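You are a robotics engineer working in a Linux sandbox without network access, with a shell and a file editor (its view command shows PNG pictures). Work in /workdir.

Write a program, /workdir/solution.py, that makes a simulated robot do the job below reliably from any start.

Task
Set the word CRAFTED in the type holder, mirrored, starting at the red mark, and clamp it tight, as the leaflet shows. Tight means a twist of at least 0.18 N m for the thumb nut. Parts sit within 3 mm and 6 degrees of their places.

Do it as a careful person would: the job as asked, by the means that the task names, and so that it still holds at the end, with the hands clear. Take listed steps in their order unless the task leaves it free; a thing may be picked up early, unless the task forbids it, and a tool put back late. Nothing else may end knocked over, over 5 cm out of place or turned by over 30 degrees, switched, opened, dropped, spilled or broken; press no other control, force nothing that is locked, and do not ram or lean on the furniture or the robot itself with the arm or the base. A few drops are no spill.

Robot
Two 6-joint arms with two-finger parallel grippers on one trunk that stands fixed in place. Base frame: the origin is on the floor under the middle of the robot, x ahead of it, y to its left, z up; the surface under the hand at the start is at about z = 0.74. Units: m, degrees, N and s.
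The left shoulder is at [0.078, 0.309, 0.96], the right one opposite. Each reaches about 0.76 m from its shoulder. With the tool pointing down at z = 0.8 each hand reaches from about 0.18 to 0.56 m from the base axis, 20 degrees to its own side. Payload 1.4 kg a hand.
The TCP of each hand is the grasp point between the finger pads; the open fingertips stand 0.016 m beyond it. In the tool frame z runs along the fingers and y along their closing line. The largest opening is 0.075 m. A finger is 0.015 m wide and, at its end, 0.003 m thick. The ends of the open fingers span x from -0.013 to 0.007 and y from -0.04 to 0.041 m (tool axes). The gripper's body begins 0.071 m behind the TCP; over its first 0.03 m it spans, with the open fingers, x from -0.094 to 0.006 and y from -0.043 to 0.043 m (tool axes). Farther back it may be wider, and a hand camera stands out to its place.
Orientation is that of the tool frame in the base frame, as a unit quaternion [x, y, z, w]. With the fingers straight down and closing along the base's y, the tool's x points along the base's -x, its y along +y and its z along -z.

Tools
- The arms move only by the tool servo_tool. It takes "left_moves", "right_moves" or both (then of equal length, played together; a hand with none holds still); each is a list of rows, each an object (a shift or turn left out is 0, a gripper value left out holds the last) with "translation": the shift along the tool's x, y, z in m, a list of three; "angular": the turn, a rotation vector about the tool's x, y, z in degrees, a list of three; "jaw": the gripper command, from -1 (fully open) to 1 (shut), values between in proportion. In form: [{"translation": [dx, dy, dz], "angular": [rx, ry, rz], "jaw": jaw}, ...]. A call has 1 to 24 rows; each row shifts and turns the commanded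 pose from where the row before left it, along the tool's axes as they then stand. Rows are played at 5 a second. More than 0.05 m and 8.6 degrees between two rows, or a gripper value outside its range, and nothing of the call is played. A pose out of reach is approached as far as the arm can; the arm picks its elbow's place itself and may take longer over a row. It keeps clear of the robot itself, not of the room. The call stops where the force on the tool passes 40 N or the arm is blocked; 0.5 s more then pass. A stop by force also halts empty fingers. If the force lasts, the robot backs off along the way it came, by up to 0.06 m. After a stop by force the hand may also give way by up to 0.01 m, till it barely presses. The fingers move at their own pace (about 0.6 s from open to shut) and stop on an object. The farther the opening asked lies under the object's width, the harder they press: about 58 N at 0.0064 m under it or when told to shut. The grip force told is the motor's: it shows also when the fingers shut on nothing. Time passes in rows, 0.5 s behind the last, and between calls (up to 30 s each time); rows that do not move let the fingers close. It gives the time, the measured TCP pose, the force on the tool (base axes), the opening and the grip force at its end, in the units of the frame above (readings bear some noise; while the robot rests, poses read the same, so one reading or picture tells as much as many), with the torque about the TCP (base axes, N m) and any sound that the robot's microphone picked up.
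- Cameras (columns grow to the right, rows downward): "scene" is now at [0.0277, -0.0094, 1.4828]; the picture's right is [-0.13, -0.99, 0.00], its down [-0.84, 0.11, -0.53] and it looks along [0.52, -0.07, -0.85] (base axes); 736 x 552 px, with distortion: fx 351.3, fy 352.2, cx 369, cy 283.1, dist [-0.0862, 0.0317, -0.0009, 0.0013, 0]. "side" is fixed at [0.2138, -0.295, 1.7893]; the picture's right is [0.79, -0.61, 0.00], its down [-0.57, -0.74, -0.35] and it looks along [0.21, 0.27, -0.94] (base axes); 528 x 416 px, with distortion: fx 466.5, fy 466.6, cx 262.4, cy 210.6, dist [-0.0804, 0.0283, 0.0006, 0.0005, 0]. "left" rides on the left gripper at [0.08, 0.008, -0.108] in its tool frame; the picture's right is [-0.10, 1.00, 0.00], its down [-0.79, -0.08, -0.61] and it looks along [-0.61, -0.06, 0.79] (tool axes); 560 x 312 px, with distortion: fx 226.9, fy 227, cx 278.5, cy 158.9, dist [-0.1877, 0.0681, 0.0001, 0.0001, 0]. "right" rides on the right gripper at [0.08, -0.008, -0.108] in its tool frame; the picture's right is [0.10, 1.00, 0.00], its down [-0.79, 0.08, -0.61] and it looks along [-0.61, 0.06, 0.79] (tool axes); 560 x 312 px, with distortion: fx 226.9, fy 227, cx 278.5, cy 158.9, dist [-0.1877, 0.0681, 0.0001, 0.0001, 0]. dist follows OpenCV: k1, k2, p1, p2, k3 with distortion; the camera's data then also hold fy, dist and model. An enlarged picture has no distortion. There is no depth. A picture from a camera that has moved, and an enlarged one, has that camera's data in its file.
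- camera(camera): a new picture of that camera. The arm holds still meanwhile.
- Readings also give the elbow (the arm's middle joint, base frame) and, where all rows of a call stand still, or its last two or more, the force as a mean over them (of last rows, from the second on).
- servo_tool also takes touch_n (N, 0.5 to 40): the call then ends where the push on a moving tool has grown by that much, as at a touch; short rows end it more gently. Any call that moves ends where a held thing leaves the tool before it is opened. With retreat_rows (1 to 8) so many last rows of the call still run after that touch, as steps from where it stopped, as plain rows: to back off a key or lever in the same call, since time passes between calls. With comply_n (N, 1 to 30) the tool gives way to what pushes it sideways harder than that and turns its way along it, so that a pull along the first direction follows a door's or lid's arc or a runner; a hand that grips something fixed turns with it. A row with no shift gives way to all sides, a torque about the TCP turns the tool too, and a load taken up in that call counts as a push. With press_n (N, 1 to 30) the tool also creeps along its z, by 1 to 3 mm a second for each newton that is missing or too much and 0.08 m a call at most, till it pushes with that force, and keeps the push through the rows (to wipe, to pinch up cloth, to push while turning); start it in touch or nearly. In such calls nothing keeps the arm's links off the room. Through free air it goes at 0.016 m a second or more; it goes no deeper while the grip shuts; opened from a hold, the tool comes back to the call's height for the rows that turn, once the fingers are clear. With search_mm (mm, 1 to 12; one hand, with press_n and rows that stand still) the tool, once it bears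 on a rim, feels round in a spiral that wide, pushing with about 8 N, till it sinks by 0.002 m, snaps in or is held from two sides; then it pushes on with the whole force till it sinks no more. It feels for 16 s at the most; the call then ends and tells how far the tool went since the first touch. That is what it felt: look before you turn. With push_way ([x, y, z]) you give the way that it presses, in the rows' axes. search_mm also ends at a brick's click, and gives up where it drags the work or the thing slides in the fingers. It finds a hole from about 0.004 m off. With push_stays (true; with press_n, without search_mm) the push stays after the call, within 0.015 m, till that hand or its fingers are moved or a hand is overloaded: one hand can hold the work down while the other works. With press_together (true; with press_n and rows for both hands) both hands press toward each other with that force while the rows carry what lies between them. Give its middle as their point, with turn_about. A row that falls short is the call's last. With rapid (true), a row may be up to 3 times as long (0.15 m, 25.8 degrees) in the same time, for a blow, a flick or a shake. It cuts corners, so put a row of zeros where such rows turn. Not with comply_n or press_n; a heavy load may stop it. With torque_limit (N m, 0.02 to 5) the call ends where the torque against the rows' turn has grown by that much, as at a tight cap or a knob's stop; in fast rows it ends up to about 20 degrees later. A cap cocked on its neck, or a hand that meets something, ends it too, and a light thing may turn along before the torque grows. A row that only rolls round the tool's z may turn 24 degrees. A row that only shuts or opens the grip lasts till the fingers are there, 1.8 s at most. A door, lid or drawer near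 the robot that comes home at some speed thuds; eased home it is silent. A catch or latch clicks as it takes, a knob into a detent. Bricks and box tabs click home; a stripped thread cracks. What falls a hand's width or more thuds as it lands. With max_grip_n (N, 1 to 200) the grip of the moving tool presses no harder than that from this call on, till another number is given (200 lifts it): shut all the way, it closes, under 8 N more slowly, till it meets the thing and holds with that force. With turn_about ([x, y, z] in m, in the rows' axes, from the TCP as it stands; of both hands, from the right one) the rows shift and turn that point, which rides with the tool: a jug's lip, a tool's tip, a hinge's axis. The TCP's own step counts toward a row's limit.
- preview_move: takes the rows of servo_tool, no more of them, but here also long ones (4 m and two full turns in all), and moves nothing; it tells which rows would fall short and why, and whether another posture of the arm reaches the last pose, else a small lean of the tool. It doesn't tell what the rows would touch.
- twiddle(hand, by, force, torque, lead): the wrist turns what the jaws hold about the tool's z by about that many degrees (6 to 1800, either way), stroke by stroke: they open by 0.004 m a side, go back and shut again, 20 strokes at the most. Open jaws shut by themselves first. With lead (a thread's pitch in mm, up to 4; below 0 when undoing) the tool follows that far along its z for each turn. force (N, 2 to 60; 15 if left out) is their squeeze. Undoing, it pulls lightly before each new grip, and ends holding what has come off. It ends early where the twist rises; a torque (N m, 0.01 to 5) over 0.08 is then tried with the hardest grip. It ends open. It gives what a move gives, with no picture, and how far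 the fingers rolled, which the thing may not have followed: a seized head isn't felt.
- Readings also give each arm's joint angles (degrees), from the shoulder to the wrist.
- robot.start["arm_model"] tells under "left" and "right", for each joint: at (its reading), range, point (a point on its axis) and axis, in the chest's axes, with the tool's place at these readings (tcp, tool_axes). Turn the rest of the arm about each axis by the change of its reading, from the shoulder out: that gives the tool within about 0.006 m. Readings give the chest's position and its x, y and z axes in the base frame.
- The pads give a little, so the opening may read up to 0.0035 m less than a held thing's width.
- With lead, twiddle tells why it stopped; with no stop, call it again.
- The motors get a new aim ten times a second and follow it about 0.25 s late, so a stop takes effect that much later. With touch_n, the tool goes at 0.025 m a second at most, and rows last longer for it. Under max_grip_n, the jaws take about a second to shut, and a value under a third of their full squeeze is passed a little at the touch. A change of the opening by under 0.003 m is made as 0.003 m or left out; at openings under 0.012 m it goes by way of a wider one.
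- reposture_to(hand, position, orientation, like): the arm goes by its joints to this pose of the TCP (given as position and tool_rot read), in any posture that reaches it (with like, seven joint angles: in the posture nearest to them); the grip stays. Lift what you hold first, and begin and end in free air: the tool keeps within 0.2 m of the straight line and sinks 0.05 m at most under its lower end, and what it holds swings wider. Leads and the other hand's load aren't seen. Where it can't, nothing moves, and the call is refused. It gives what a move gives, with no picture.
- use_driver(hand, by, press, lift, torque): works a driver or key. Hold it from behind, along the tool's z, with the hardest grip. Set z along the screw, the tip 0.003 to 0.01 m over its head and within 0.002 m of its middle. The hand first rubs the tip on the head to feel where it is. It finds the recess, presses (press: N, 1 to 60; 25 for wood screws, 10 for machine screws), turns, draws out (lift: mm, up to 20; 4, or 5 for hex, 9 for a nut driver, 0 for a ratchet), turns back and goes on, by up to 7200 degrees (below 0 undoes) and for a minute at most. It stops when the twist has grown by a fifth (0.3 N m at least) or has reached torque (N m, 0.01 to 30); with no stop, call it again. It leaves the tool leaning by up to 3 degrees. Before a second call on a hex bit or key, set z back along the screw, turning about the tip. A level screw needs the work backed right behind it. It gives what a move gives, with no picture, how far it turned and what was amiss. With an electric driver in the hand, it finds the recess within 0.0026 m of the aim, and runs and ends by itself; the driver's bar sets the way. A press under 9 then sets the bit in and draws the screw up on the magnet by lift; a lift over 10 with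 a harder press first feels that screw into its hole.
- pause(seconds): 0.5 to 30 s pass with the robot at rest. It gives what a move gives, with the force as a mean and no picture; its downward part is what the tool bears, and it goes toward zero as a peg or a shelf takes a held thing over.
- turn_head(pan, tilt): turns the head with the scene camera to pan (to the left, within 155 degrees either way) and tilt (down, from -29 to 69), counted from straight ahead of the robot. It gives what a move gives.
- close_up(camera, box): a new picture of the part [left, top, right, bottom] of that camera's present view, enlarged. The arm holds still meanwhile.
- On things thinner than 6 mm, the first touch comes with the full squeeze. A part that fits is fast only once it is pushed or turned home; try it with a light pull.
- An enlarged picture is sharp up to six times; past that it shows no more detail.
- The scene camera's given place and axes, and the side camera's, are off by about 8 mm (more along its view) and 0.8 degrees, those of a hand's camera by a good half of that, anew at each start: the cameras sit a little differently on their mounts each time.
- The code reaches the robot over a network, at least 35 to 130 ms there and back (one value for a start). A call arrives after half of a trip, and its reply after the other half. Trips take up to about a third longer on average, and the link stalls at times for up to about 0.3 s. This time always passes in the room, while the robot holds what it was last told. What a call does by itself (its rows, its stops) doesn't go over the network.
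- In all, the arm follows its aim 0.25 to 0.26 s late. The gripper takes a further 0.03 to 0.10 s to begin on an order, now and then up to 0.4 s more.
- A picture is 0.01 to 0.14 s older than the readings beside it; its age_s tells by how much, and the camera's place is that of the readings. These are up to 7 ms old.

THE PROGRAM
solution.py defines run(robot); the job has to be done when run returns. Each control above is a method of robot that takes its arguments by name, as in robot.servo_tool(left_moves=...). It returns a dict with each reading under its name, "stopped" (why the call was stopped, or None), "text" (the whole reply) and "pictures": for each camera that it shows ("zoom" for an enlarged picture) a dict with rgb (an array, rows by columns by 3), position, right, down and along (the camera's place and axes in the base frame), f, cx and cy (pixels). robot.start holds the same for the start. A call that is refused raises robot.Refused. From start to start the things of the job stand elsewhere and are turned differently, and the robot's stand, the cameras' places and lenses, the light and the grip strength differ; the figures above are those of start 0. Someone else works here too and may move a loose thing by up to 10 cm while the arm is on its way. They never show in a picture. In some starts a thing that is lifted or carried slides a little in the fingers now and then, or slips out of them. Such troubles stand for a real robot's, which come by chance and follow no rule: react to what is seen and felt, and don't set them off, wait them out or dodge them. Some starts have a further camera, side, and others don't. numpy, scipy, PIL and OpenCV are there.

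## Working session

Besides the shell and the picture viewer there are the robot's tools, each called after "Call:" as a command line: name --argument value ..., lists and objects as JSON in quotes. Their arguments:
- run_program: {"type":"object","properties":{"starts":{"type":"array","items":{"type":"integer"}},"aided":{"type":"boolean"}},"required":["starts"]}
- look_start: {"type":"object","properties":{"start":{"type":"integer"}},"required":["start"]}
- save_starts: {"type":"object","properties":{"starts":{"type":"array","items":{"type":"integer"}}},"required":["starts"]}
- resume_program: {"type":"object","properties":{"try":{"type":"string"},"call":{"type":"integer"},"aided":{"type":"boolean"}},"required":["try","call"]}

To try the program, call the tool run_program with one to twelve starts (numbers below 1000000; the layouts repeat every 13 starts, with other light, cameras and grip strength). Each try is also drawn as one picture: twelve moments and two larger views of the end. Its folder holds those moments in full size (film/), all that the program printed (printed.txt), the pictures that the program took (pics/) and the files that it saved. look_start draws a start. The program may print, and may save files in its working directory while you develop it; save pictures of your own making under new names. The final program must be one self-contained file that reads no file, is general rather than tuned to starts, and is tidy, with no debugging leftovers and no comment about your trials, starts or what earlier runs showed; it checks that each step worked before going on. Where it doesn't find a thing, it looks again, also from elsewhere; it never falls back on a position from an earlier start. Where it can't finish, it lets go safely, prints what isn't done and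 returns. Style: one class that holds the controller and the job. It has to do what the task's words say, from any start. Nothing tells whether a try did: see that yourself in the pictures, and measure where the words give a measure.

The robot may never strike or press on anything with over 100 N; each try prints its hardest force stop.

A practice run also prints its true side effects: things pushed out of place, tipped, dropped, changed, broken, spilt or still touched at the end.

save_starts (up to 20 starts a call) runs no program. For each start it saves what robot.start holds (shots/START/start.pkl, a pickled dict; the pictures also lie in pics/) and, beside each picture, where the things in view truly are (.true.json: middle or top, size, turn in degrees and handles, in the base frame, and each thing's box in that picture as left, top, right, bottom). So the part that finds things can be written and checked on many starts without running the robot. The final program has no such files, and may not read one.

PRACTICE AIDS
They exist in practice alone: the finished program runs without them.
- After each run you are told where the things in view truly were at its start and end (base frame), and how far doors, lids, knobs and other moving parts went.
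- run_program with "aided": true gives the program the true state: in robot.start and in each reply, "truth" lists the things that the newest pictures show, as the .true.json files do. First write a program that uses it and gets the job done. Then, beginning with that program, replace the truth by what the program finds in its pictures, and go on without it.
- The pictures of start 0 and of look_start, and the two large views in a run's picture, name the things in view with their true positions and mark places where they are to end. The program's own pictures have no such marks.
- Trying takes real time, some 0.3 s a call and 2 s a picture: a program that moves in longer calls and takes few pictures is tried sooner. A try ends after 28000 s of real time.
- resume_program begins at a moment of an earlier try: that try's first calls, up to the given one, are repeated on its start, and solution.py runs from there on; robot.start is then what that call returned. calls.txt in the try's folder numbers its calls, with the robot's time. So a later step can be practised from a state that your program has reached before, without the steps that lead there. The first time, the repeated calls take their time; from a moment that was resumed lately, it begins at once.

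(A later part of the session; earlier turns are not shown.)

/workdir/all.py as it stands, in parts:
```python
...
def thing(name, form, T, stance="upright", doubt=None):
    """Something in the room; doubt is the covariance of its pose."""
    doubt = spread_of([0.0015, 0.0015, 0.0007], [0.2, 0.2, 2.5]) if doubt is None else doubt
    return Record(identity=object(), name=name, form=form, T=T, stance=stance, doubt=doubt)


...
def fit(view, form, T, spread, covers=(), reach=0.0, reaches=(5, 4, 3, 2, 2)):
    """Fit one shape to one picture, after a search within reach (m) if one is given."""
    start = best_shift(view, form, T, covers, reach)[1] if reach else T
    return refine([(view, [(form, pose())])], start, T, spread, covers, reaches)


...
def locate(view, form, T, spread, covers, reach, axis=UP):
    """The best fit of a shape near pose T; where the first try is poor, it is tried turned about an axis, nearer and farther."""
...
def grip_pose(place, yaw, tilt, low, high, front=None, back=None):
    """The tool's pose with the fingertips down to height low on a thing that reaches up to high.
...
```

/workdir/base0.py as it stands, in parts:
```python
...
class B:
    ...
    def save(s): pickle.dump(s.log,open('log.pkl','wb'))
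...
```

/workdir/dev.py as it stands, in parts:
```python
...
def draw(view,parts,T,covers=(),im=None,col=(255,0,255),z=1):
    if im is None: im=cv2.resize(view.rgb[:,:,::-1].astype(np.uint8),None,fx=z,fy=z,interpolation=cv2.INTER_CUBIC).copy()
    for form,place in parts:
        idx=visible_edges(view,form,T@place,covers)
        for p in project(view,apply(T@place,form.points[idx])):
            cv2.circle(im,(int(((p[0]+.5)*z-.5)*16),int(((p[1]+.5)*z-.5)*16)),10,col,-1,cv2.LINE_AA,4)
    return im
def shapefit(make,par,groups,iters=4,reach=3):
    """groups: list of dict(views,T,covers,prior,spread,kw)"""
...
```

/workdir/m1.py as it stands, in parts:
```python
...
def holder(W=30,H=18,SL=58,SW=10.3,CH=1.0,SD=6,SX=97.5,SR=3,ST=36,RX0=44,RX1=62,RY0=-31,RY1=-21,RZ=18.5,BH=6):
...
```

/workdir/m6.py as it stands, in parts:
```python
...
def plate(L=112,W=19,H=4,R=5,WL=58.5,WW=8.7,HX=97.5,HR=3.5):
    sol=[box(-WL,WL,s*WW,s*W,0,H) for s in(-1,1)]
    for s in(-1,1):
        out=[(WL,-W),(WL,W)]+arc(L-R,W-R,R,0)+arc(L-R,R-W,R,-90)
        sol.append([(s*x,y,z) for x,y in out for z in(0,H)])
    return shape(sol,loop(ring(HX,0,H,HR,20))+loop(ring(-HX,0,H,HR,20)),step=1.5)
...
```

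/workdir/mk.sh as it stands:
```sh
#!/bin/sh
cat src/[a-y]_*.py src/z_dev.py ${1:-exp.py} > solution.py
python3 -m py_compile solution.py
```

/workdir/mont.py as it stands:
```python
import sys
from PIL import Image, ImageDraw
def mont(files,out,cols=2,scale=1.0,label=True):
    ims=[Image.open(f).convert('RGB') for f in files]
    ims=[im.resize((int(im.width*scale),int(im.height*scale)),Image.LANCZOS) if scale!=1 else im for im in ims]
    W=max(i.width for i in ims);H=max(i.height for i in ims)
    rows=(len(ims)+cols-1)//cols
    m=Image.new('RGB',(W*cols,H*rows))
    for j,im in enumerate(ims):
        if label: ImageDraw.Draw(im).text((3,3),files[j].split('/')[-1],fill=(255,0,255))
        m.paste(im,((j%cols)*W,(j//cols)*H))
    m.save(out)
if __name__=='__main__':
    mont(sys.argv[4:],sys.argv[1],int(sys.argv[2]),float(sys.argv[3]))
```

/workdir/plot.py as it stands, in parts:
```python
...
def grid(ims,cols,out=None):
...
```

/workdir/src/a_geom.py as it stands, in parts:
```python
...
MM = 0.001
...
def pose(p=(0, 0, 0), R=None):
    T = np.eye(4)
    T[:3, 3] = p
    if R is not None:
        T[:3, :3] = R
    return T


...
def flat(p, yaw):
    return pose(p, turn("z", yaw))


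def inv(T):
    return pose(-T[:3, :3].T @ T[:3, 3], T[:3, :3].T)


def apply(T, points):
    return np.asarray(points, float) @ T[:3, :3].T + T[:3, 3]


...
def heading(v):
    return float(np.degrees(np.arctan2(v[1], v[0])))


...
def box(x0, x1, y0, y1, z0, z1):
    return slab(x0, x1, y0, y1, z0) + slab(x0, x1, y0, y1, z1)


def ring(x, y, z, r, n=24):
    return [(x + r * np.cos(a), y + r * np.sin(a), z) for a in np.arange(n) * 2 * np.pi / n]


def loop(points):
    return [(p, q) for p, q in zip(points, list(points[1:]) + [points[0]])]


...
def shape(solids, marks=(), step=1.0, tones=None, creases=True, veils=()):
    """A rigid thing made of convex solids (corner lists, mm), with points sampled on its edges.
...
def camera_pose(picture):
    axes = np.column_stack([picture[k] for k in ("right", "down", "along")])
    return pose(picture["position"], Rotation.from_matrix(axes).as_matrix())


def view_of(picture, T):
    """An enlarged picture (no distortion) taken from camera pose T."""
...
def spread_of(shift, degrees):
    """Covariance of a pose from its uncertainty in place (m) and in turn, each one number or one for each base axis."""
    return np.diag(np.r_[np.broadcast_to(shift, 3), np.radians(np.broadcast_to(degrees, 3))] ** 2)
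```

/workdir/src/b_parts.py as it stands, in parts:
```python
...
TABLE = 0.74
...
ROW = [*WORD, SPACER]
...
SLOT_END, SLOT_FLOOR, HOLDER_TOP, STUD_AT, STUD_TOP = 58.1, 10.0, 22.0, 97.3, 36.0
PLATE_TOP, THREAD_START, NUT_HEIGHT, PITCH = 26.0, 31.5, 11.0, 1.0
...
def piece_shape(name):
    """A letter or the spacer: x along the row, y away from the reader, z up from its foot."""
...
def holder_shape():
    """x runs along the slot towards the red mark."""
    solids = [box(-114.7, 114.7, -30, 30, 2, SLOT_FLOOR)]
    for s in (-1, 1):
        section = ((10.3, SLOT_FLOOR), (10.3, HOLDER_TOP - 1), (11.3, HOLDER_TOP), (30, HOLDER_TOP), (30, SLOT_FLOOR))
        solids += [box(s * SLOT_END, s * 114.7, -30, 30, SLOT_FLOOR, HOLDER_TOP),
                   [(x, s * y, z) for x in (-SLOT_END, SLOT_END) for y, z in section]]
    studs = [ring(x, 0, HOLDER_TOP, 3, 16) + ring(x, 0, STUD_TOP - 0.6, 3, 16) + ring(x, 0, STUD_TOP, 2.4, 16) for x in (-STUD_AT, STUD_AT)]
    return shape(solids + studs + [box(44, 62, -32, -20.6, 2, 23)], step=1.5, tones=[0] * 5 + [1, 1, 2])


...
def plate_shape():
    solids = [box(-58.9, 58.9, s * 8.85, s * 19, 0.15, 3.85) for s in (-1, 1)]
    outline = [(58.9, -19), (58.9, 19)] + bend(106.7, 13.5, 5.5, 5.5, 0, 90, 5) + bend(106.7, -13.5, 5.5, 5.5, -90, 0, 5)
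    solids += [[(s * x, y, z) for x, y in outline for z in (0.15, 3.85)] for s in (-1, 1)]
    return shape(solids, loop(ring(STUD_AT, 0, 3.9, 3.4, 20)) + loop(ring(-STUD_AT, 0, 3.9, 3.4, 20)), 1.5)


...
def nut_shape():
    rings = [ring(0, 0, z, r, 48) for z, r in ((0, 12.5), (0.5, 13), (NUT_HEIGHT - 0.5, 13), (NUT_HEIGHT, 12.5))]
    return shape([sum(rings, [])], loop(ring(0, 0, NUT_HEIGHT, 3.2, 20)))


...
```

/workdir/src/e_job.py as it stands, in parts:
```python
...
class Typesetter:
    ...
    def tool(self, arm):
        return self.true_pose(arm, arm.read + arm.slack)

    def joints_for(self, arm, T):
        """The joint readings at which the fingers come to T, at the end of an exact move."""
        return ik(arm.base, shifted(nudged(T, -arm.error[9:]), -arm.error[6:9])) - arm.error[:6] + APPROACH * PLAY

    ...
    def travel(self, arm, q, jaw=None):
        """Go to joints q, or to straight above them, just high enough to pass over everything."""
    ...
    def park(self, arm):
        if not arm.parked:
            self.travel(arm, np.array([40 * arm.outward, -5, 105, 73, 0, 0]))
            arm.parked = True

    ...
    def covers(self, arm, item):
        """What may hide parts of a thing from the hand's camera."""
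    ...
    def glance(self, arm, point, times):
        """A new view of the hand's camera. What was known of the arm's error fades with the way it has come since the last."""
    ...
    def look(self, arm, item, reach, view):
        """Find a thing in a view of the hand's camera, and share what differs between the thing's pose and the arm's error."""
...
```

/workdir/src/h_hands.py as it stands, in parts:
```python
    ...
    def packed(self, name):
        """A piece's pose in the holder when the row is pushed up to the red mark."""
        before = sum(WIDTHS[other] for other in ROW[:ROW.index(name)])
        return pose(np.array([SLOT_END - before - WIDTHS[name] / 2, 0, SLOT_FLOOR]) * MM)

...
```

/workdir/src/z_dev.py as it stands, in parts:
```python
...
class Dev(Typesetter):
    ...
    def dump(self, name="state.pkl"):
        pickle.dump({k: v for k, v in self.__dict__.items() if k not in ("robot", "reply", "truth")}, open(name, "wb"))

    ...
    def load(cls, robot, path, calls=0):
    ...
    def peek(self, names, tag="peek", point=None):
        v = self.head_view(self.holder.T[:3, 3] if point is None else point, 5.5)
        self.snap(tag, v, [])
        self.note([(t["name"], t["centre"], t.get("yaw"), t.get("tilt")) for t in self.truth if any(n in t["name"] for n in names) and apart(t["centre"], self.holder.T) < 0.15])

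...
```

View /workdir/pics/m.png

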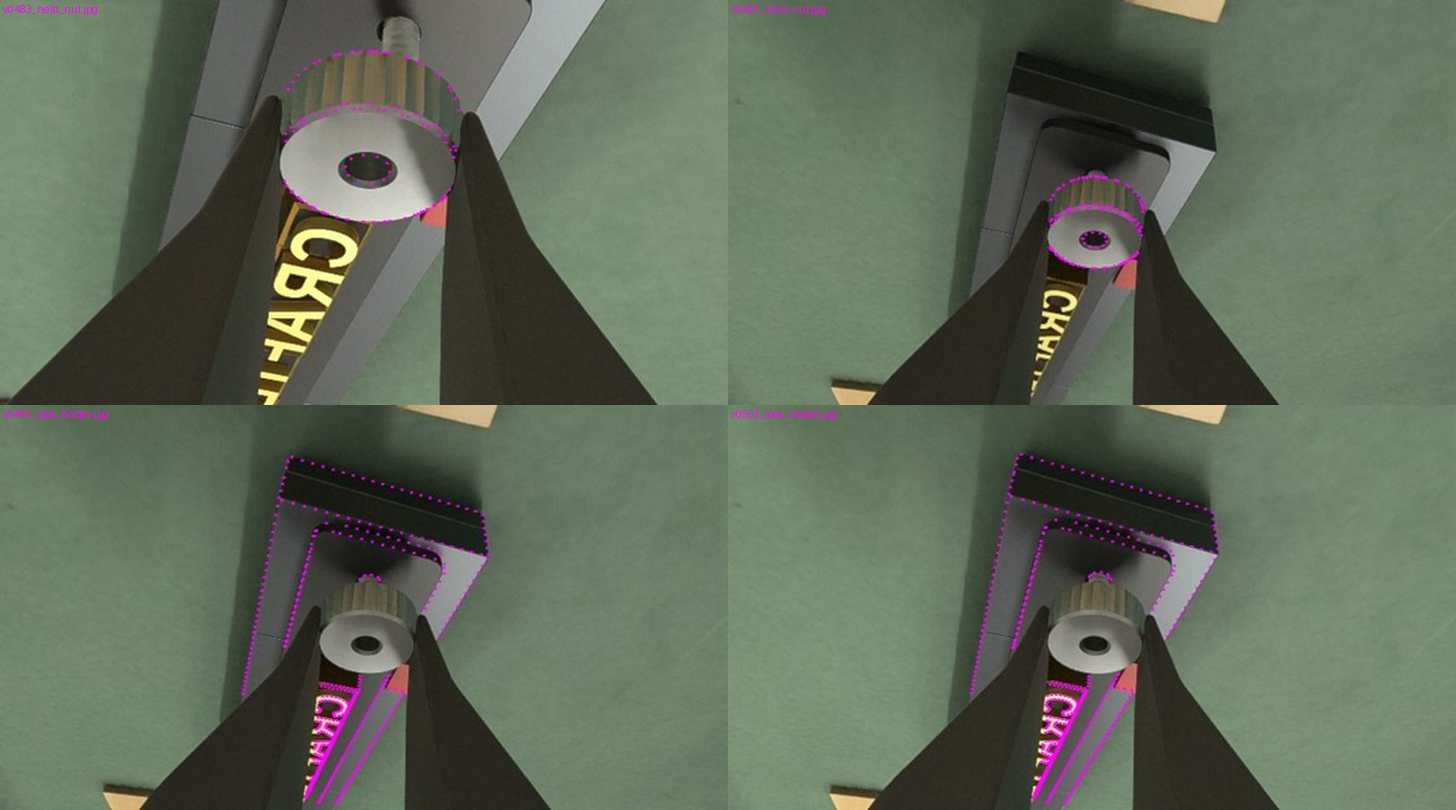

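```bash
cd /workdir && cat dev.py tru.py; python3 - <<'E'
import json,glob
d=json.load(open(glob.glob('shots/0/pics/*scene.true.json')[0]))
for t in (d if isinstance(d,list) else d['things']): 
    if 'nut' in t['name'] or 'holder' in t['name'] or 'plate' in t['name']: print(t)
E
ls runs/011_start0 runs/011_start0/pics runs/010_start0 runs/010_start0/pics| head -120; ls runs/015_start0/pics
```

```text
import sys,pickle,glob,json,time
exec(compile(''.join(open(f).read() for f in sorted(glob.glob('/workdir/src/[a-y]_*.py'))),'/workdir/all.py','exec'))
open('/workdir/all.py','w').write(''.join(open(f).read() for f in sorted(glob.glob('/workdir/src/[a-y]_*.py'))))
from plot import grid,plot
np.set_printoptions(precision=4,suppress=True,linewidth=170)
def draw(view,parts,T,covers=(),im=None,col=(255,0,255),z=1):
    if im is None: im=cv2.resize(view.rgb[:,:,::-1].astype(np.uint8),None,fx=z,fy=z,interpolation=cv2.INTER_CUBIC).copy()
    for form,place in parts:
        idx=visible_edges(view,form,T@place,covers)
        for p in project(view,apply(T@place,form.points[idx])):
            cv2.circle(im,(int(((p[0]+.5)*z-.5)*16),int(((p[1]+.5)*z-.5)*16)),10,col,-1,cv2.LINE_AA,4)
    return im
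def shapefit(make,par,groups,iters=4,reach=3):
    """groups: list of dict(views,T,covers,prior,spread,kw)"""
    from scipy.spatial import cKDTree
    keys=list(par)
    for it in range(iters):
        A=np.eye(len(keys))*0.5;bb=np.zeros(len(keys))
        for g in groups:
            kw=g.get('kw',{})
            form=make(**par,**kw)
            kws=g.get('kws',[kw]*len(g['views']))
            r=refine([(v,[(make(**par,**k),np.eye(4))]) for v,k in zip(g['views'],kws)],g['T'],g['T'],g['spread'],g.get('covers',()),reaches=(4,3,2,2)); g['T']=T=r.T; g['support']=r.support
            Js=[];o=[];w=[]
            for view,kw in zip(g['views'],kws):
                form=make(**par,**kw)
                D=[]
                for k in keys:
                    f2=make(**{**par,k:par[k]+0.01},**kw)
                    d,i=cKDTree(np.c_[f2.points,np.abs(f2.tangents)*1e-4]).query(np.c_[form.points,np.abs(form.tangents)*1e-4])
                    dd=(f2.points[i]-form.points)/0.01; dd[d>5e-5]=0; D.append(dd)
                D=np.array(D)
                idx=visible_edges(view,form,T,g.get('covers',()))
                if not len(idx): continue
                world,pix,nor=edge_pixels(view,T,form.points[idx],form.tangents[idx])
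                off,cl=edge_offsets(view,pix,nor,reach)
                depth=apply(inv(view.T),world)[:,2:]
                pull=np.c_[nor*view.f,-((pix-view.centre)*nor).sum(1)]/depth@view.T[:3,:3].T
                Js.append(np.c_[pull,np.cross(world-T[:3,3],pull),np.einsum('kni,ni->nk',D[:,idx]@T[:3,:3].T,pull)]);o.append(off);w.append(cl/(1+(off/(0.4*reach))**2))
            J=np.concatenate(Js);o=np.concatenate(o);w=np.concatenate(w)
            H=J.T@(J*w[:,None]);gv=J.T@(w*o); Hp=np.linalg.inv(H[:6,:6]+np.linalg.inv(g['spread']))
            A+=H[6:,6:]-H[6:,:6]@Hp@H[:6,6:]; bb+=gv[6:]-H[6:,:6]@Hp@gv[:6]
        d=np.linalg.solve(A,bb)
        par={k:par[k]+d[i] for i,k in enumerate(keys)}
    print({k:(round(float(par[k]),2),round(float(np.sqrt(np.linalg.inv(A)[i,i])),2)) for i,k in enumerate(keys)},[round(g['support'],2) for g in groups])
    return par

def tool(l,h): return pose(l['read'][h+'_position'],Rotation.from_quat(l['read'][h+'_tool_rot']).as_matrix())
import json,glob,pickle
def things(i):
    th={}
    for f in sorted(glob.glob(f'/workdir/shots/{i}/pics/*.true.json')):
        for t in json.load(open(f))['things']:
            k=(t['name'],tuple(t['centre']))
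            if k not in th: th[k]=t
    return [t for k,t in sorted(th.items())]
if __name__=='__main__':
  for i in range(7,13):
    d=pickle.load(open(f'shots/{i}/start.pkl','rb'))
    print('---',i,list(d['pictures']))
    print('; '.join(f"{t['name'].replace('brass letter ','')} {t['centre']} y{t.get('yaw')} t{t.get('tilt')}" for t in things(i) if 'duster' not in t['name']))
{'name': 'type holder', 'centre': [0.501, -0.076, 0.758], 'size': [0.23, 0.062, 0.036], 'yaw': -95.0, 'tilt': 0, 'foot_top_z': [0.74, 0.776], 'box': [319, 264, 415, 291]}
{'name': 'clamp plate', 'centre': [0.575, -0.335, 0.756], 'size': [0.224, 0.038, 0.004], 'yaw': -90.0, 'tilt': 0, 'foot_top_z': [0.754, 0.758], 'box': [419, 232, 504, 254]}
{'name': 'thumb nut', 'centre': [0.505, -0.33, 0.751], 'size': [0.026, 0.026, 0.011], 'yaw': 90.0, 'tilt': 0, 'foot_top_z': [0.746, 0.757], 'box': [461, 262, 473, 271]}
{'name': 'thumb nut', 'centre': [0.384, -0.284, 0.745], 'size': [0.026, 0.026, 0.011], 'yaw': -113.0, 'tilt': 0, 'foot_top_z': [0.74, 0.751], 'box': [455, 306, 467, 317]}
{'name': 'clamp plate board', 'centre': [0.54, -0.335, 0.747], 'size': [0.24, 0.14, 0.014], 'yaw': -90.0, 'tilt': 0, 'foot_top_z': [0.74, 0.754], 'box': [414, 231, 517, 285]}
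runs/010_start0:
calls.txt
film
film.png
pics
printed.txt
solution.py
v0044_peek.jpg
v0046_peek.jpg
v0048_tw.jpg
v0049_peek.jpg
v0051_tw.jpg
v0052_peek.jpg
v0054_tw.jpg
v0055_peek.jpg

runs/010_start0/pics:
046_zoom.json
046_zoom.png
052_zoom.json
052_zoom.png
055_zoom.json
055_zoom.png
058_zoom.json
058_zoom.png
059_zoom.json
059_zoom.png
062_zoom.json
062_zoom.png
063_zoom.json
063_zoom.png
066_zoom.json
066_zoom.png
067_zoom.json
067_zoom.png

runs/011_start0:
calls.txt
film
film.png
pics
printed.txt
solution.py
state.pkl
v0043_look_holder.jpg
v0043_look_nut.jpg
v0053_look_holder.jpg
v0053_look_nut.jpg
v0062_look_holder.jpg
v0062_look_nut.jpg
v0071_look_holder.jpg
v0071_look_nut.jpg
v0080_look_holder.jpg
v0080_look_nut.jpg

runs/011_start0/pics:
047_zoom.json
047_zoom.png
052_zoom.json
052_zoom.png
067_zoom.json
067_zoom.png
080_zoom.json
080_zoom.png
092_zoom.json
092_zoom.png
104_zoom.json
104_zoom.png
528_zoom.json
528_zoom.png
530_zoom.json
530_zoom.png
533_zoom.json
533_zoom.png
538_zoom.json
538_zoom.png
539_zoom.json
539_zoom.png
544_zoom.json
544_zoom.png
546_zoom.json
546_zoom.png
551_zoom.json
551_zoom.png
558_zoom.json
558_zoom.png
```

```bash
cd /workdir && python3 mont.py pics/m.png 3 1.0 runs/011_start0/pics/0{47,52,67,80,92}_zoom.png runs/015_start0/pics/5{28,30,33,38}_zoom.png; cat runs/015_start0/pics/538_zoom.json; python3 - <<'E'
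from PIL import Image
im=Image.open('/workdir/runs/015_start0/pics/538_zoom.png').crop((190,20,390,190)).resize((1000,850),Image.BICUBIC);im.save('/workdir/pics/z.png')
E
```

```text
{"position": [0.5149, -0.281, 0.8879], "right": [-0.9717, -0.2293, -0.0568], "down": [-0.181, 0.5682, 0.8027], "along": [-0.1518, 0.7903, -0.5936], "f": 765.0, "cx": 310.9, "cy": 158.0, "age_s": 0.071}
```

View /workdir/pics/m.png

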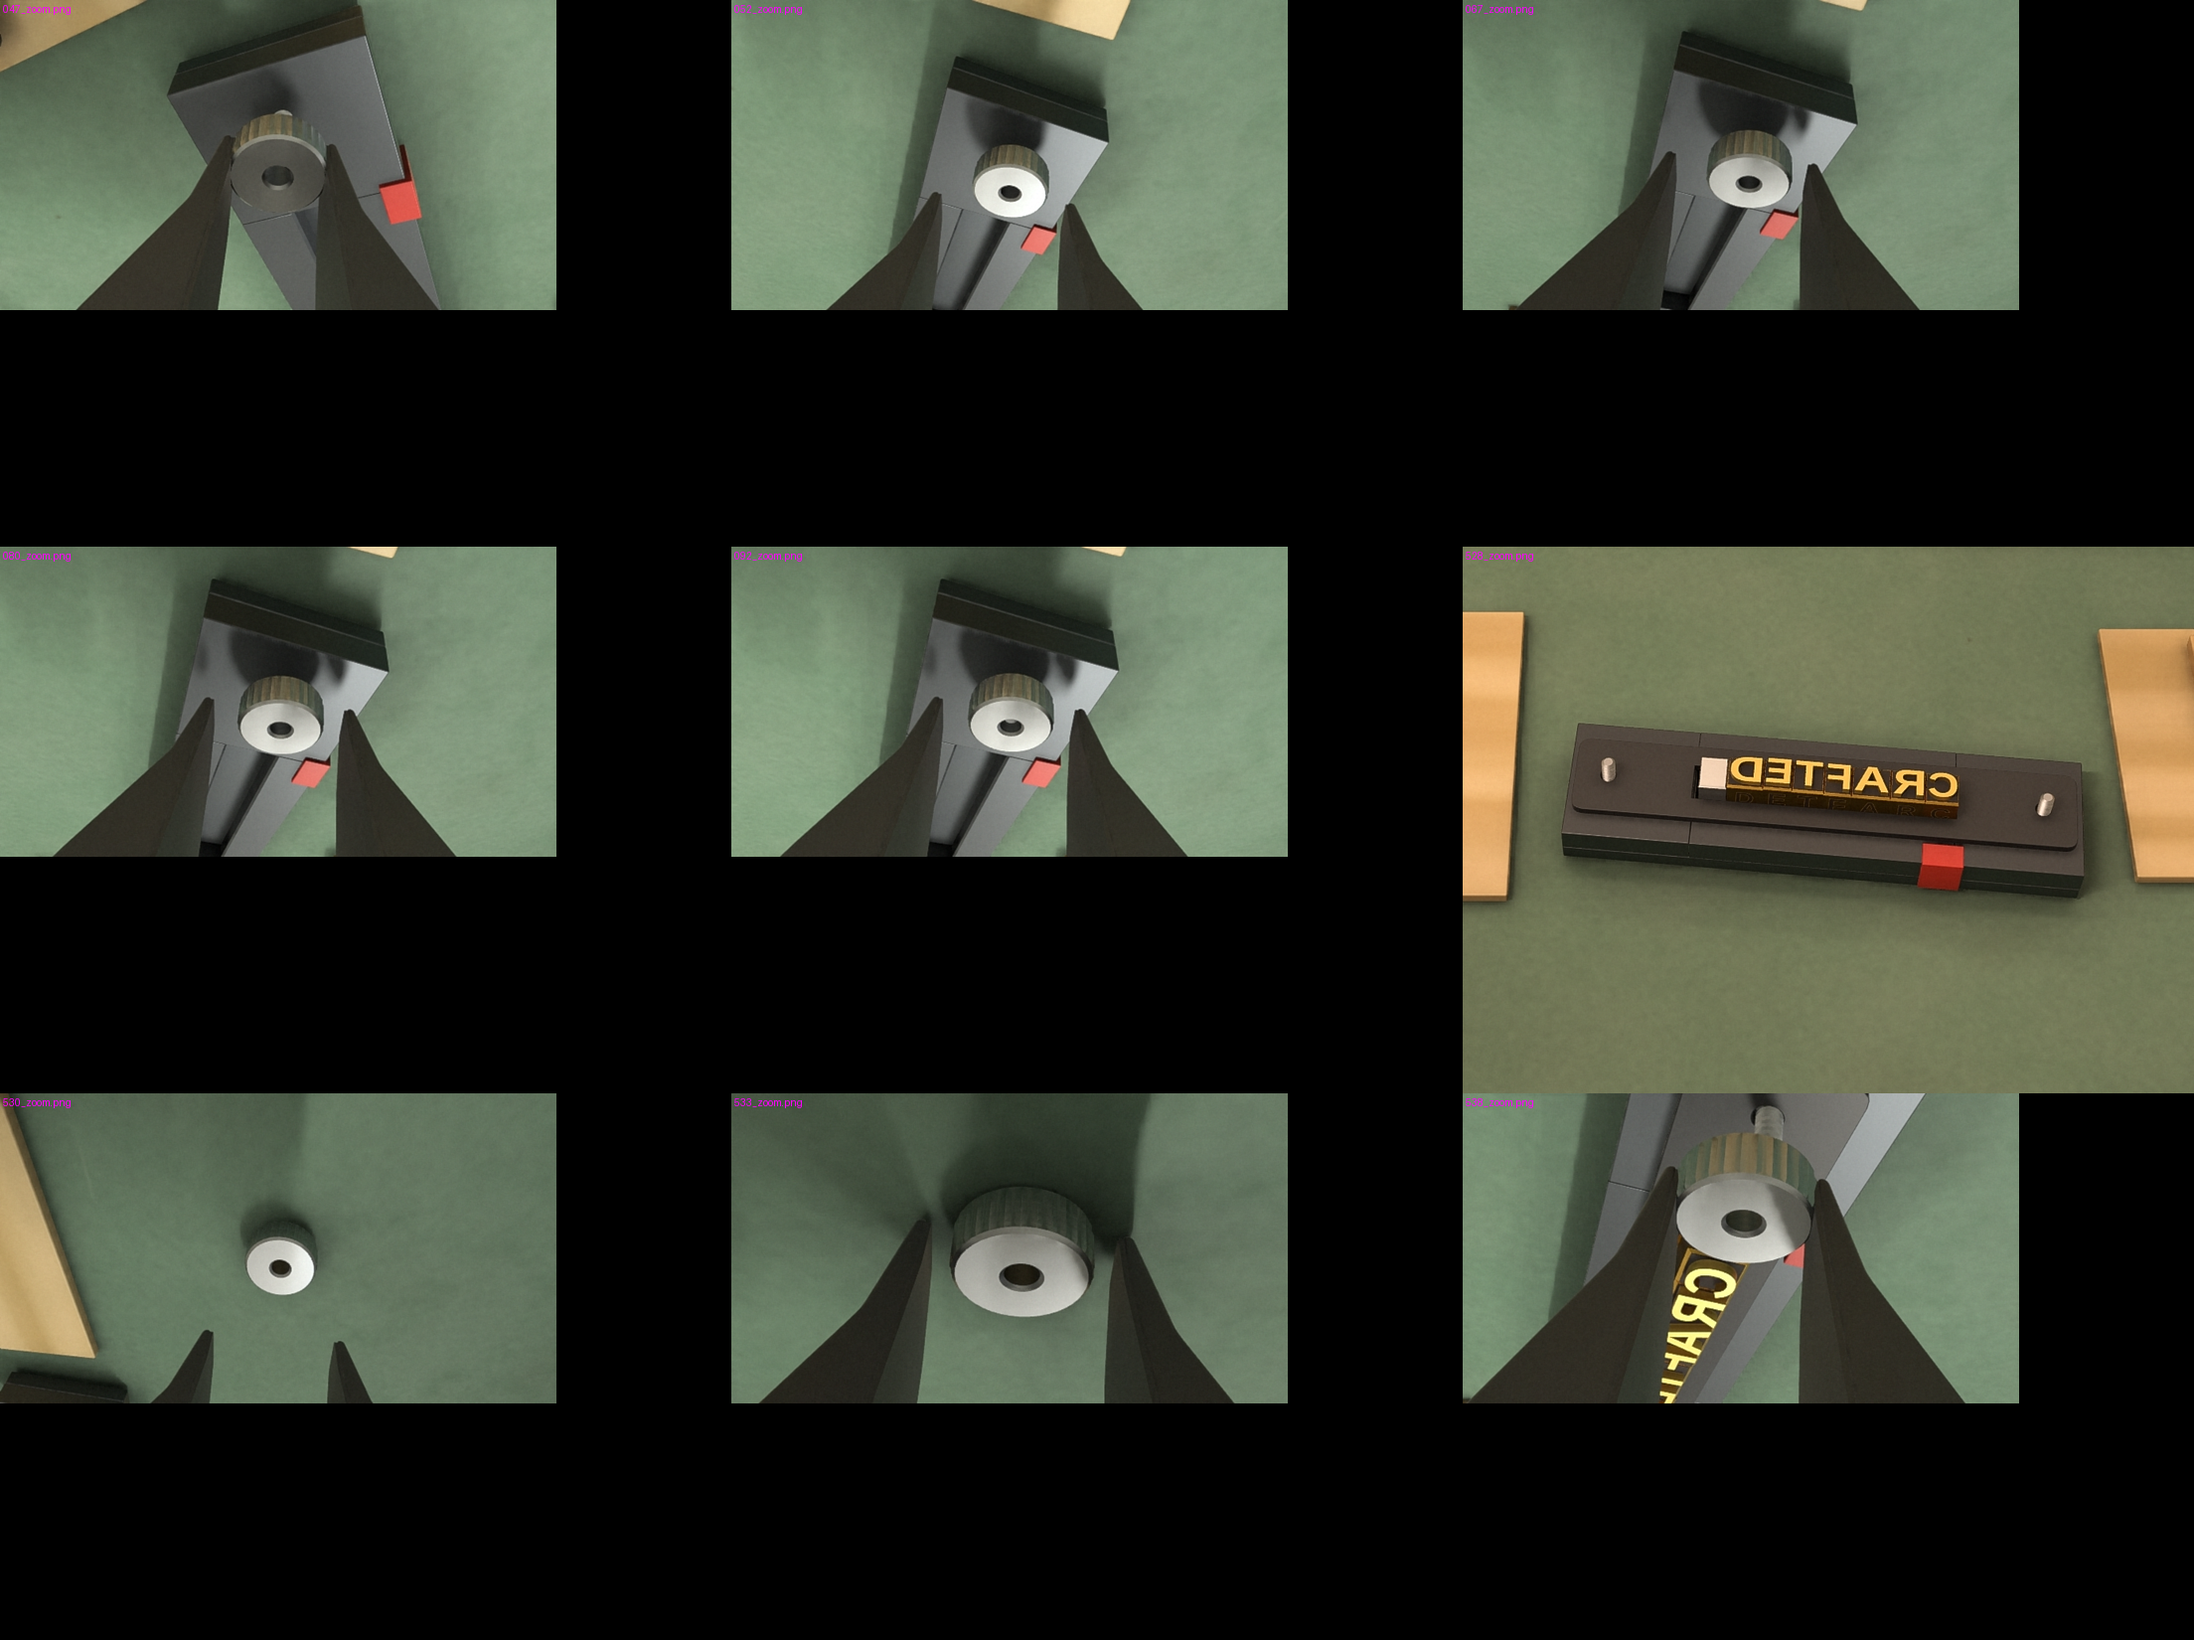

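View /workdir/pics/z.png

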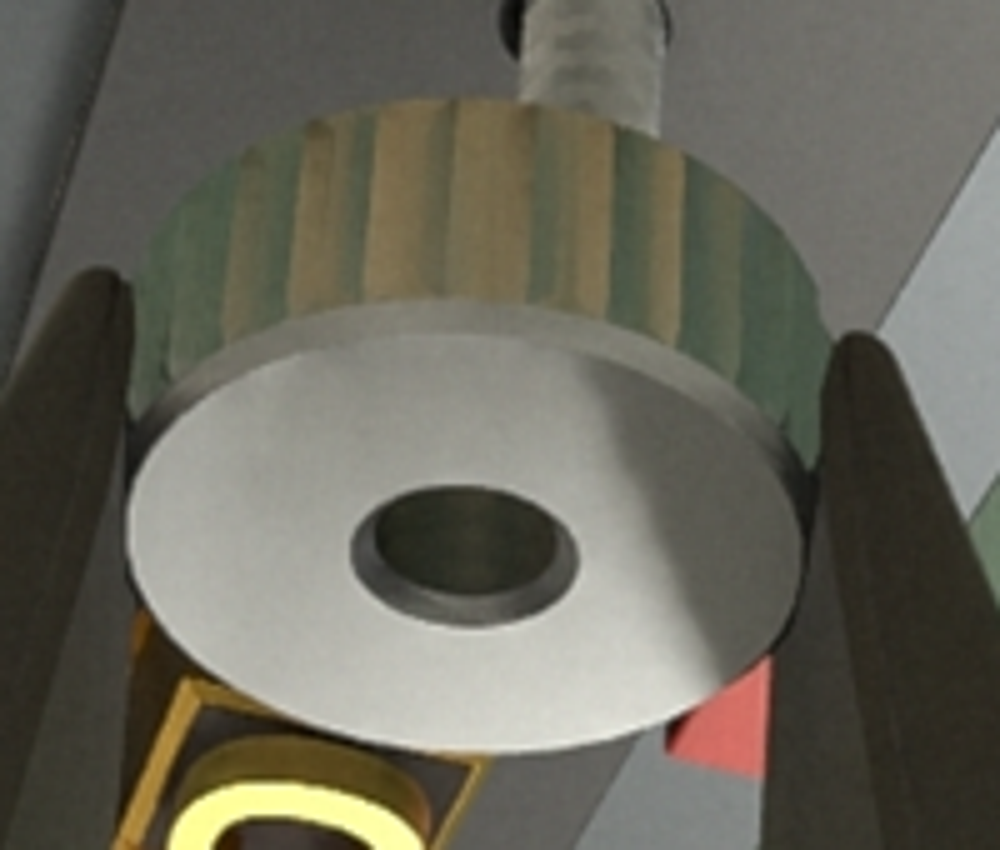

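```bash
cd /workdir && cat > m8.py <<'E'
from dev import *
from PIL import Image
def load(p):
    d=json.load(open(p+'.json')); d['rgb']=np.array(Image.open(p+'.png').convert('RGB')); return view_of(d,camera_pose(d))
def make(rt,r1,z1,r0,z0,rh):
    rings=[ring(0,0,z,r,48) for z,r in ((z0,r0),(z1,r1),(11,rt))]
    return shape([sum(rings,[])],loop(ring(0,0,11,rh,24)),0.8)
H0=flat([0.501,-0.076,0.74],-95)
groups=[];ims=[]
par=dict(rt=12.15,r1=12.9,z1=10.1,r0=12.9,z0=0.5,rh=4.1)
for n,z in (('052',31.5),('067',31),('080',30.5),('092',30),('104',29.5)):
    v=load(f'runs/011_start0/pics/{n}_zoom')
    r=locate(v,holder_shape(),H0,spread_of(0.01,4),(),0.03)
    cov=[(make(**par),r.T@pose([STUD_AT*MM,0,z*MM]))]
    r=fit(v,holder_shape(),r.T,spread_of(0.01,4),cov,reaches=(3,2,2,2))
    v.T=inv(r.T)@v.T
    T=pose([STUD_AT*MM,0,z*MM])
    f=locate(v,make(**par),T,spread_of([0.003,0.003,0.003],0.1),(),0.004)
    f0=locate(v,nut_shape(),T,spread_of([0.003,0.003,0.003],0.1),(),0.004)
    print(n,round(r.support,2),(f.T[:3,3]*1e3).round(2),round(f.support,2),'old',(f0.T[:3,3]*1e3).round(2),round(f0.support,2),(v.T[:3,3]*1e3).round())
    groups.append(dict(views=[v],T=f.T,spread=spread_of([0.003,0.003,0.003],0.05)))
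    ims.append(draw(v,[(make(**par),np.eye(4))],f.T,im=draw(v,[(holder_shape(),np.eye(4))],np.eye(4),cov,z=2),z=2)[60:520,300:900])
v=load('runs/015_start0/pics/533_zoom')
grid(ims[:4],2,'pics/m.png')
for k in (0,):
    p=shapefit(make,par,groups,reach=2)
    print([(g['T'][:3,3]*1e3).round(2) for g in groups])
E
python3 m8.py; cat runs/011_start0/printed.txt | cut -c1-250 | head -30
```

```text
052 0.65 [97.94  0.6  33.83] 0.77 old [96.39  0.16 32.05] 0.69 [206.  28. 153.]
067 0.58 [105.17   0.44  32.95] 0.79 old [103.28  -0.05  31.34] 0.65 [210.  29. 130.]
080 0.57 [98.19  0.51 31.99] 0.76 old [96.66 -0.02 30.42] 0.64 [201.  30. 131.]
092 0.56 [98.47  0.56 30.99] 0.79 old [97.01 -0.01 29.56] 0.66 [201.  30. 130.]
104 0.65 [98.15  0.55 30.  ] 0.78 old [96.76  0.06 28.58] 0.66 [200.  29. 129.]
{'rt': (12.14, 0.11), 'r1': (13.01, 0.12), 'z1': (10.2, 0.04), 'r0': (13.17, 0.13), 'z0': (1.08, 0.11), 'rh': (3.96, 0.05)} [0.83, 0.86, 0.85, 0.88, 0.86]
[array([98.13,  0.63, 34.01]), array([105.41,   0.53,  33.17]), array([98.63,  0.63, 32.36]), array([98.78,  0.67, 31.26]), array([98.51,  0.64, 30.31])]
[40 t50] down [ 482.5 -163.7  786. ] [-5.4, -1.5, 5.5] [-0.03, 0.17, 0.03] 0.0245 [19.2, 52.8, 71.7, 51.1, 2.9, -40.7] 
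[41 t52] [16.0, 45.0, 83.0, 47.0, 15.0, -84.0] [17.0, 46.0, 83.0, 48.0, -15.0, 87.0]
[43 t54] nut z 29.9465 [([0.501, -0.076, 0.758], -95.0), ([0.492, -0.173, 0.777], -112.0)]
[43 t54] miss [ 1.4 -4.2 19.4 -0.6 -2.4 -1.6]
[45 t60] shut [ 481.4 -168.   788. ] [-2.6, 0.2, 4.0] [-0.13, 0.08, -0.02] 0.025 [15.8, 47.2, 80.6, 49.4, 15.8, -83.9] 
[46 t65] turned [ 480.2 -162.8  787.8] [-7.9, -3.9, 1.0] [0.11, -0.06, 0.08] 0.025 [17.0, 47.3, 80.5, 49.8, -14.4, 84.4] 
[48 t72] miss [-0.2  0.4 -2.   0.2  0.3 -1.4]
[49 t74] shut [ 480.4 -166.8  786.4] [-7.2, -0.8, 0.8] [-0.08, -0.12, -0.03] 0.0248 [15.9, 47.3, 80.8, 49.3, 16.1, -84.6] 
[50 t81] turned [ 480.5 -164.2  786.1] [-7.1, -3.0, -0.5] [-0.04, -0.02, 0.11] 0.0246 [17.0, 47.5, 80.4, 49.7, -14.8, 84.5] 
[53 t88] nut z 29.4549 [([0.501, -0.076, 0.758], -95.0), ([0.492, -0.173, 0.777], -88.0)]
[53 t88] miss [ 2.4  1.3  0.5  0.4 -0.4 -1.5]
[54 t91] shut [ 482.5 -165.9  788.4] [-7.5, -1.4, 1.3] [-0.11, -0.13, -0.03] 0.0247 [15.9, 47.5, 80.2, 49.9, 16.1, -84.5] 
[55 t98] turned [ 482.6 -164.6  787.9] [-6.5, -3.9, 1.3] [0.05, -0.03, 0.12] 0.0246 [16.9, 47.7, 80.0, 50.2, -14.9, 84.3] 
[57 t105] miss [ 0.3  0.3 -1.4 -0.   0.4 -1.5]
[58 t107] shut [ 482.3 -166.9  786.8] [-7.7, -0.8, 0.7] [-0.08, -0.2, -0.04] 0.025 [16.0, 48.1, 79.6, 50.4, 15.6, -84.5] 
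[59 t113] turned [ 482.1 -163.4  786.6] [-5.2, -2.8, 0.5] [0.06, 0.04, 0.09] 0.025 [17.0, 48.3, 79.1, 51.2, -14.7, 85.4] 
[62 t120] nut z 28.3483 [([0.501, -0.076, 0.758], -95.0), ([0.492, -0.173, 0.776], -71.0)]
[62 t120] miss [ 0.7  1.3  0.1 -0.1  0.2 -1.2]
[63 t123] shut [ 482.3 -165.8  786.8] [-6.2, -0.5, 1.6] [-0.03, -0.12, -0.04] 0.0247 [16.1, 48.2, 79.4, 50.6, 15.7, -84.4] 
[64 t130] turned [ 482.4 -164.2  786.7] [-8.1, -4.1, 1.6] [0.14, -0.05, 0.04] 0.0245 [16.9, 48.4, 78.9, 51.3, -14.8, 84.8] 
[66 t137] miss [ 0.1  1.1 -0.9 -0.1  0.4 -1.5]
[67 t139] shut [ 482.5 -165.7  786.1] [-6.6, -1.0, 0.7] [-0.04, -0.15, 0.0] 0.0248 [16.1, 48.3, 79.3, 50.5, 15.7, -84.0] 
[68 t146] turned [ 482.2 -163.9  785.8] [-6.4, -4.2, 1.1] [0.07, 0.02, 0.07] 0.0247 [16.9, 48.5, 79.0, 51.1, -14.8, 84.7] 
[71 t153] nut z 27.3509 [([0.501, -0.076, 0.758], -95.0), ([0.492, -0.173, 0.775], -49.0)]
[71 t153] miss [ 0.8  1.8  0.5 -0.2  0.4 -1.5]
[72 t155] shut [ 482.2 -165.4  786.8] [-7.9, -0.9, 1.4] [-0.04, -0.1, -0.06] 0.025 [16.2, 48.3, 79.2, 50.7, 15.6, -84.0] 
[73 t162] turned [ 482.5 -164.3  786.2] [-6.7, -3.7, 0.5] [0.09, 0.04, 0.06] 0.025 [16.9, 48.4, 79.1, 51.0, -14.8, 84.9] 
[75 t170] miss [ 1.2  2.7 -0.6 -0.1  0.5 -1.5]
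[76 t172] shut [ 481.7 -164.5  785.8] [-7.9, -0.5, 0.6] [-0.06, -0.1, -0.09] 0.0246 [16.3, 48.5, 78.9, 50.9, 15.8, -83.9] 
[77 t178] turned [ 482.6 -165.   785.4] [-7.1, -4.2, -0.3] [0.12, -0.04, 0.02] 0.0245 [16.9, 48.6, 78.9, 51.2, -15.1, 85.3] 
```

View /workdir/pics/m.png

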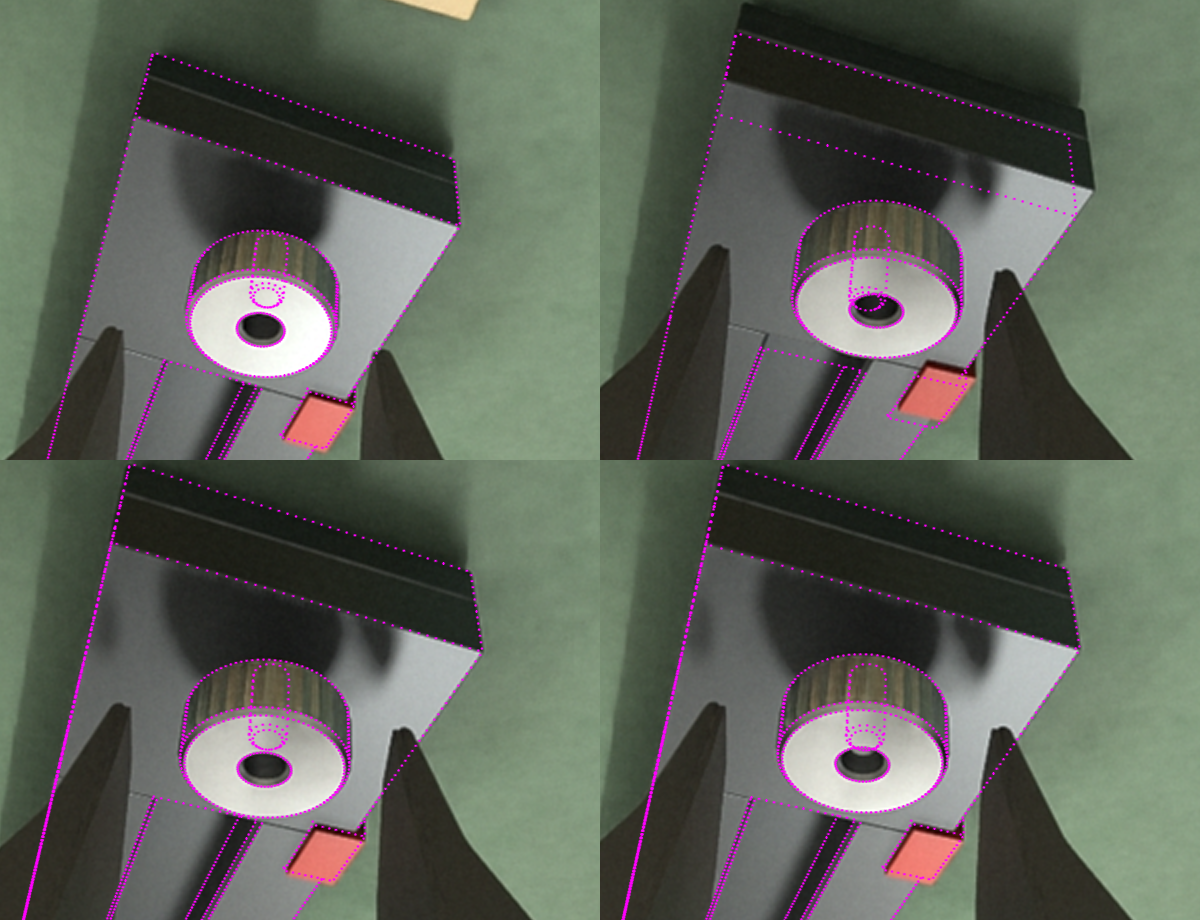

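```bash
cd /workdir && python3 - <<'E'
import re
s=open('src/b_parts.py').read()
s=s.replace("""    return shape(solids + studs + [box(44, 62, -32, -20.6, 2, 23)], step=1.5, tones=[0] * 5 + [1, 1, 2])""",
"""    seams = loop([(x, y, SLOT_FLOOR) for x, y in ((-114.7, -30), (114.7, -30), (114.7, 30), (-114.7, 30))])
    return shape(solids + studs + [box(44, 62, -32, -20.6, 2, 23)], seams, 1.5, [0] * 5 + [1, 1, 2])""")
s=s.replace("""    rings = [ring(0, 0, z, r, 48) for z, r in ((0, 12.5), (0.5, 13), (NUT_HEIGHT - 0.5, 13), (NUT_HEIGHT, 12.5))]
    return shape([sum(rings, [])], loop(ring(0, 0, NUT_HEIGHT, 3.2, 20)))""",
"""    rings = [ring(0, 0, z, r, 48) for z, r in ((0, 12.2), (0.8, 13), (NUT_HEIGHT - 0.8, 13), (NUT_HEIGHT, 12.2))]
    return shape([sum(rings, [])], loop(ring(0, 0, NUT_HEIGHT, 4, 24)))""")
open('src/b_parts.py','w').write(s)
E
python3 m8.py
cat > exp.py <<'E'


def run(robot):
    J = Dev.load(robot, "014_start0/placed.pkl")
    for arm in J.arms:
        arm.slack = np.zeros(6)
    J.holder.form = holder_shape()
    J.row = [thing(n, piece_shape(n), J.holder.T @ pose([-0.0005, 0, 0]) @ J.packed(n)) for n in ROW]
    J.plate.T = J.holder.T @ pose([0, 0, HOLDER_TOP * MM]); J.plate_on = True; J.plate.form = plate_shape()
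    out = []
    for arm, side in zip(J.arms, (-1, 1)):
        stud = apply(J.holder.T, [side * STUD_AT * MM, 0, 0.03])
        for sw, tilt in ((80, 15), (40, 25), (0, 30), (0, 10), (-40, 25), (-80, 15)):
            T = grip_pose(stud, heading(stud - arm.base) + sw, tilt, TABLE + 0.06, TABLE + 0.07)
            J.travel(arm, J.joints_for(arm, T), jaw=-1)
            v = J.glance(arm, stud + [0, -side * -0.0, 0], 1.8)
            ok = J.look(arm, J.holder, 0.012, v)
            v.T = inv(J.holder.T) @ J.tool(arm) @ arm.eye
            out.append((v, [(f, inv(J.holder.T) @ T) for f, T in J.covers(arm, J.holder)], ok))
        J.park(arm)
    pickle.dump(out, open("views.pkl", "wb"))
    J.peek([""])
E
./mk.sh
```

```text
052 0.65 [98.19  0.59 33.85] 0.78 old [98.13  0.57 33.76] 0.82 [207.  28. 153.]
067 0.65 [99.12  0.49 32.98] 0.79 old [99.    0.47 32.87] 0.86 [204.  29. 130.]
080 0.64 [98.94  0.49 31.88] 0.77 old [98.89  0.49 31.82] 0.84 [203.  29. 129.]
092 0.64 [98.91  0.49 30.92] 0.8 old [98.79  0.47 30.8 ] 0.86 [202.  29. 129.]
104 0.65 [98.25  0.55 29.98] 0.78 old [98.33  0.56 30.02] 0.84 [200.  29. 129.]
{'rt': (12.31, 0.07), 'r1': (13.2, 0.08), 'z1': (10.2, 0.04), 'r0': (13.3, 0.08), 'z0': (0.95, 0.09), 'rh': (4.01, 0.03)} [0.83, 0.87, 0.85, 0.87, 0.85]
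[array([97.54,  0.41, 33.19]), array([98.49,  0.34, 32.47]), array([98.39,  0.35, 31.43]), array([98.24,  0.33, 30.36]), array([97.82,  0.41, 29.58])]
```

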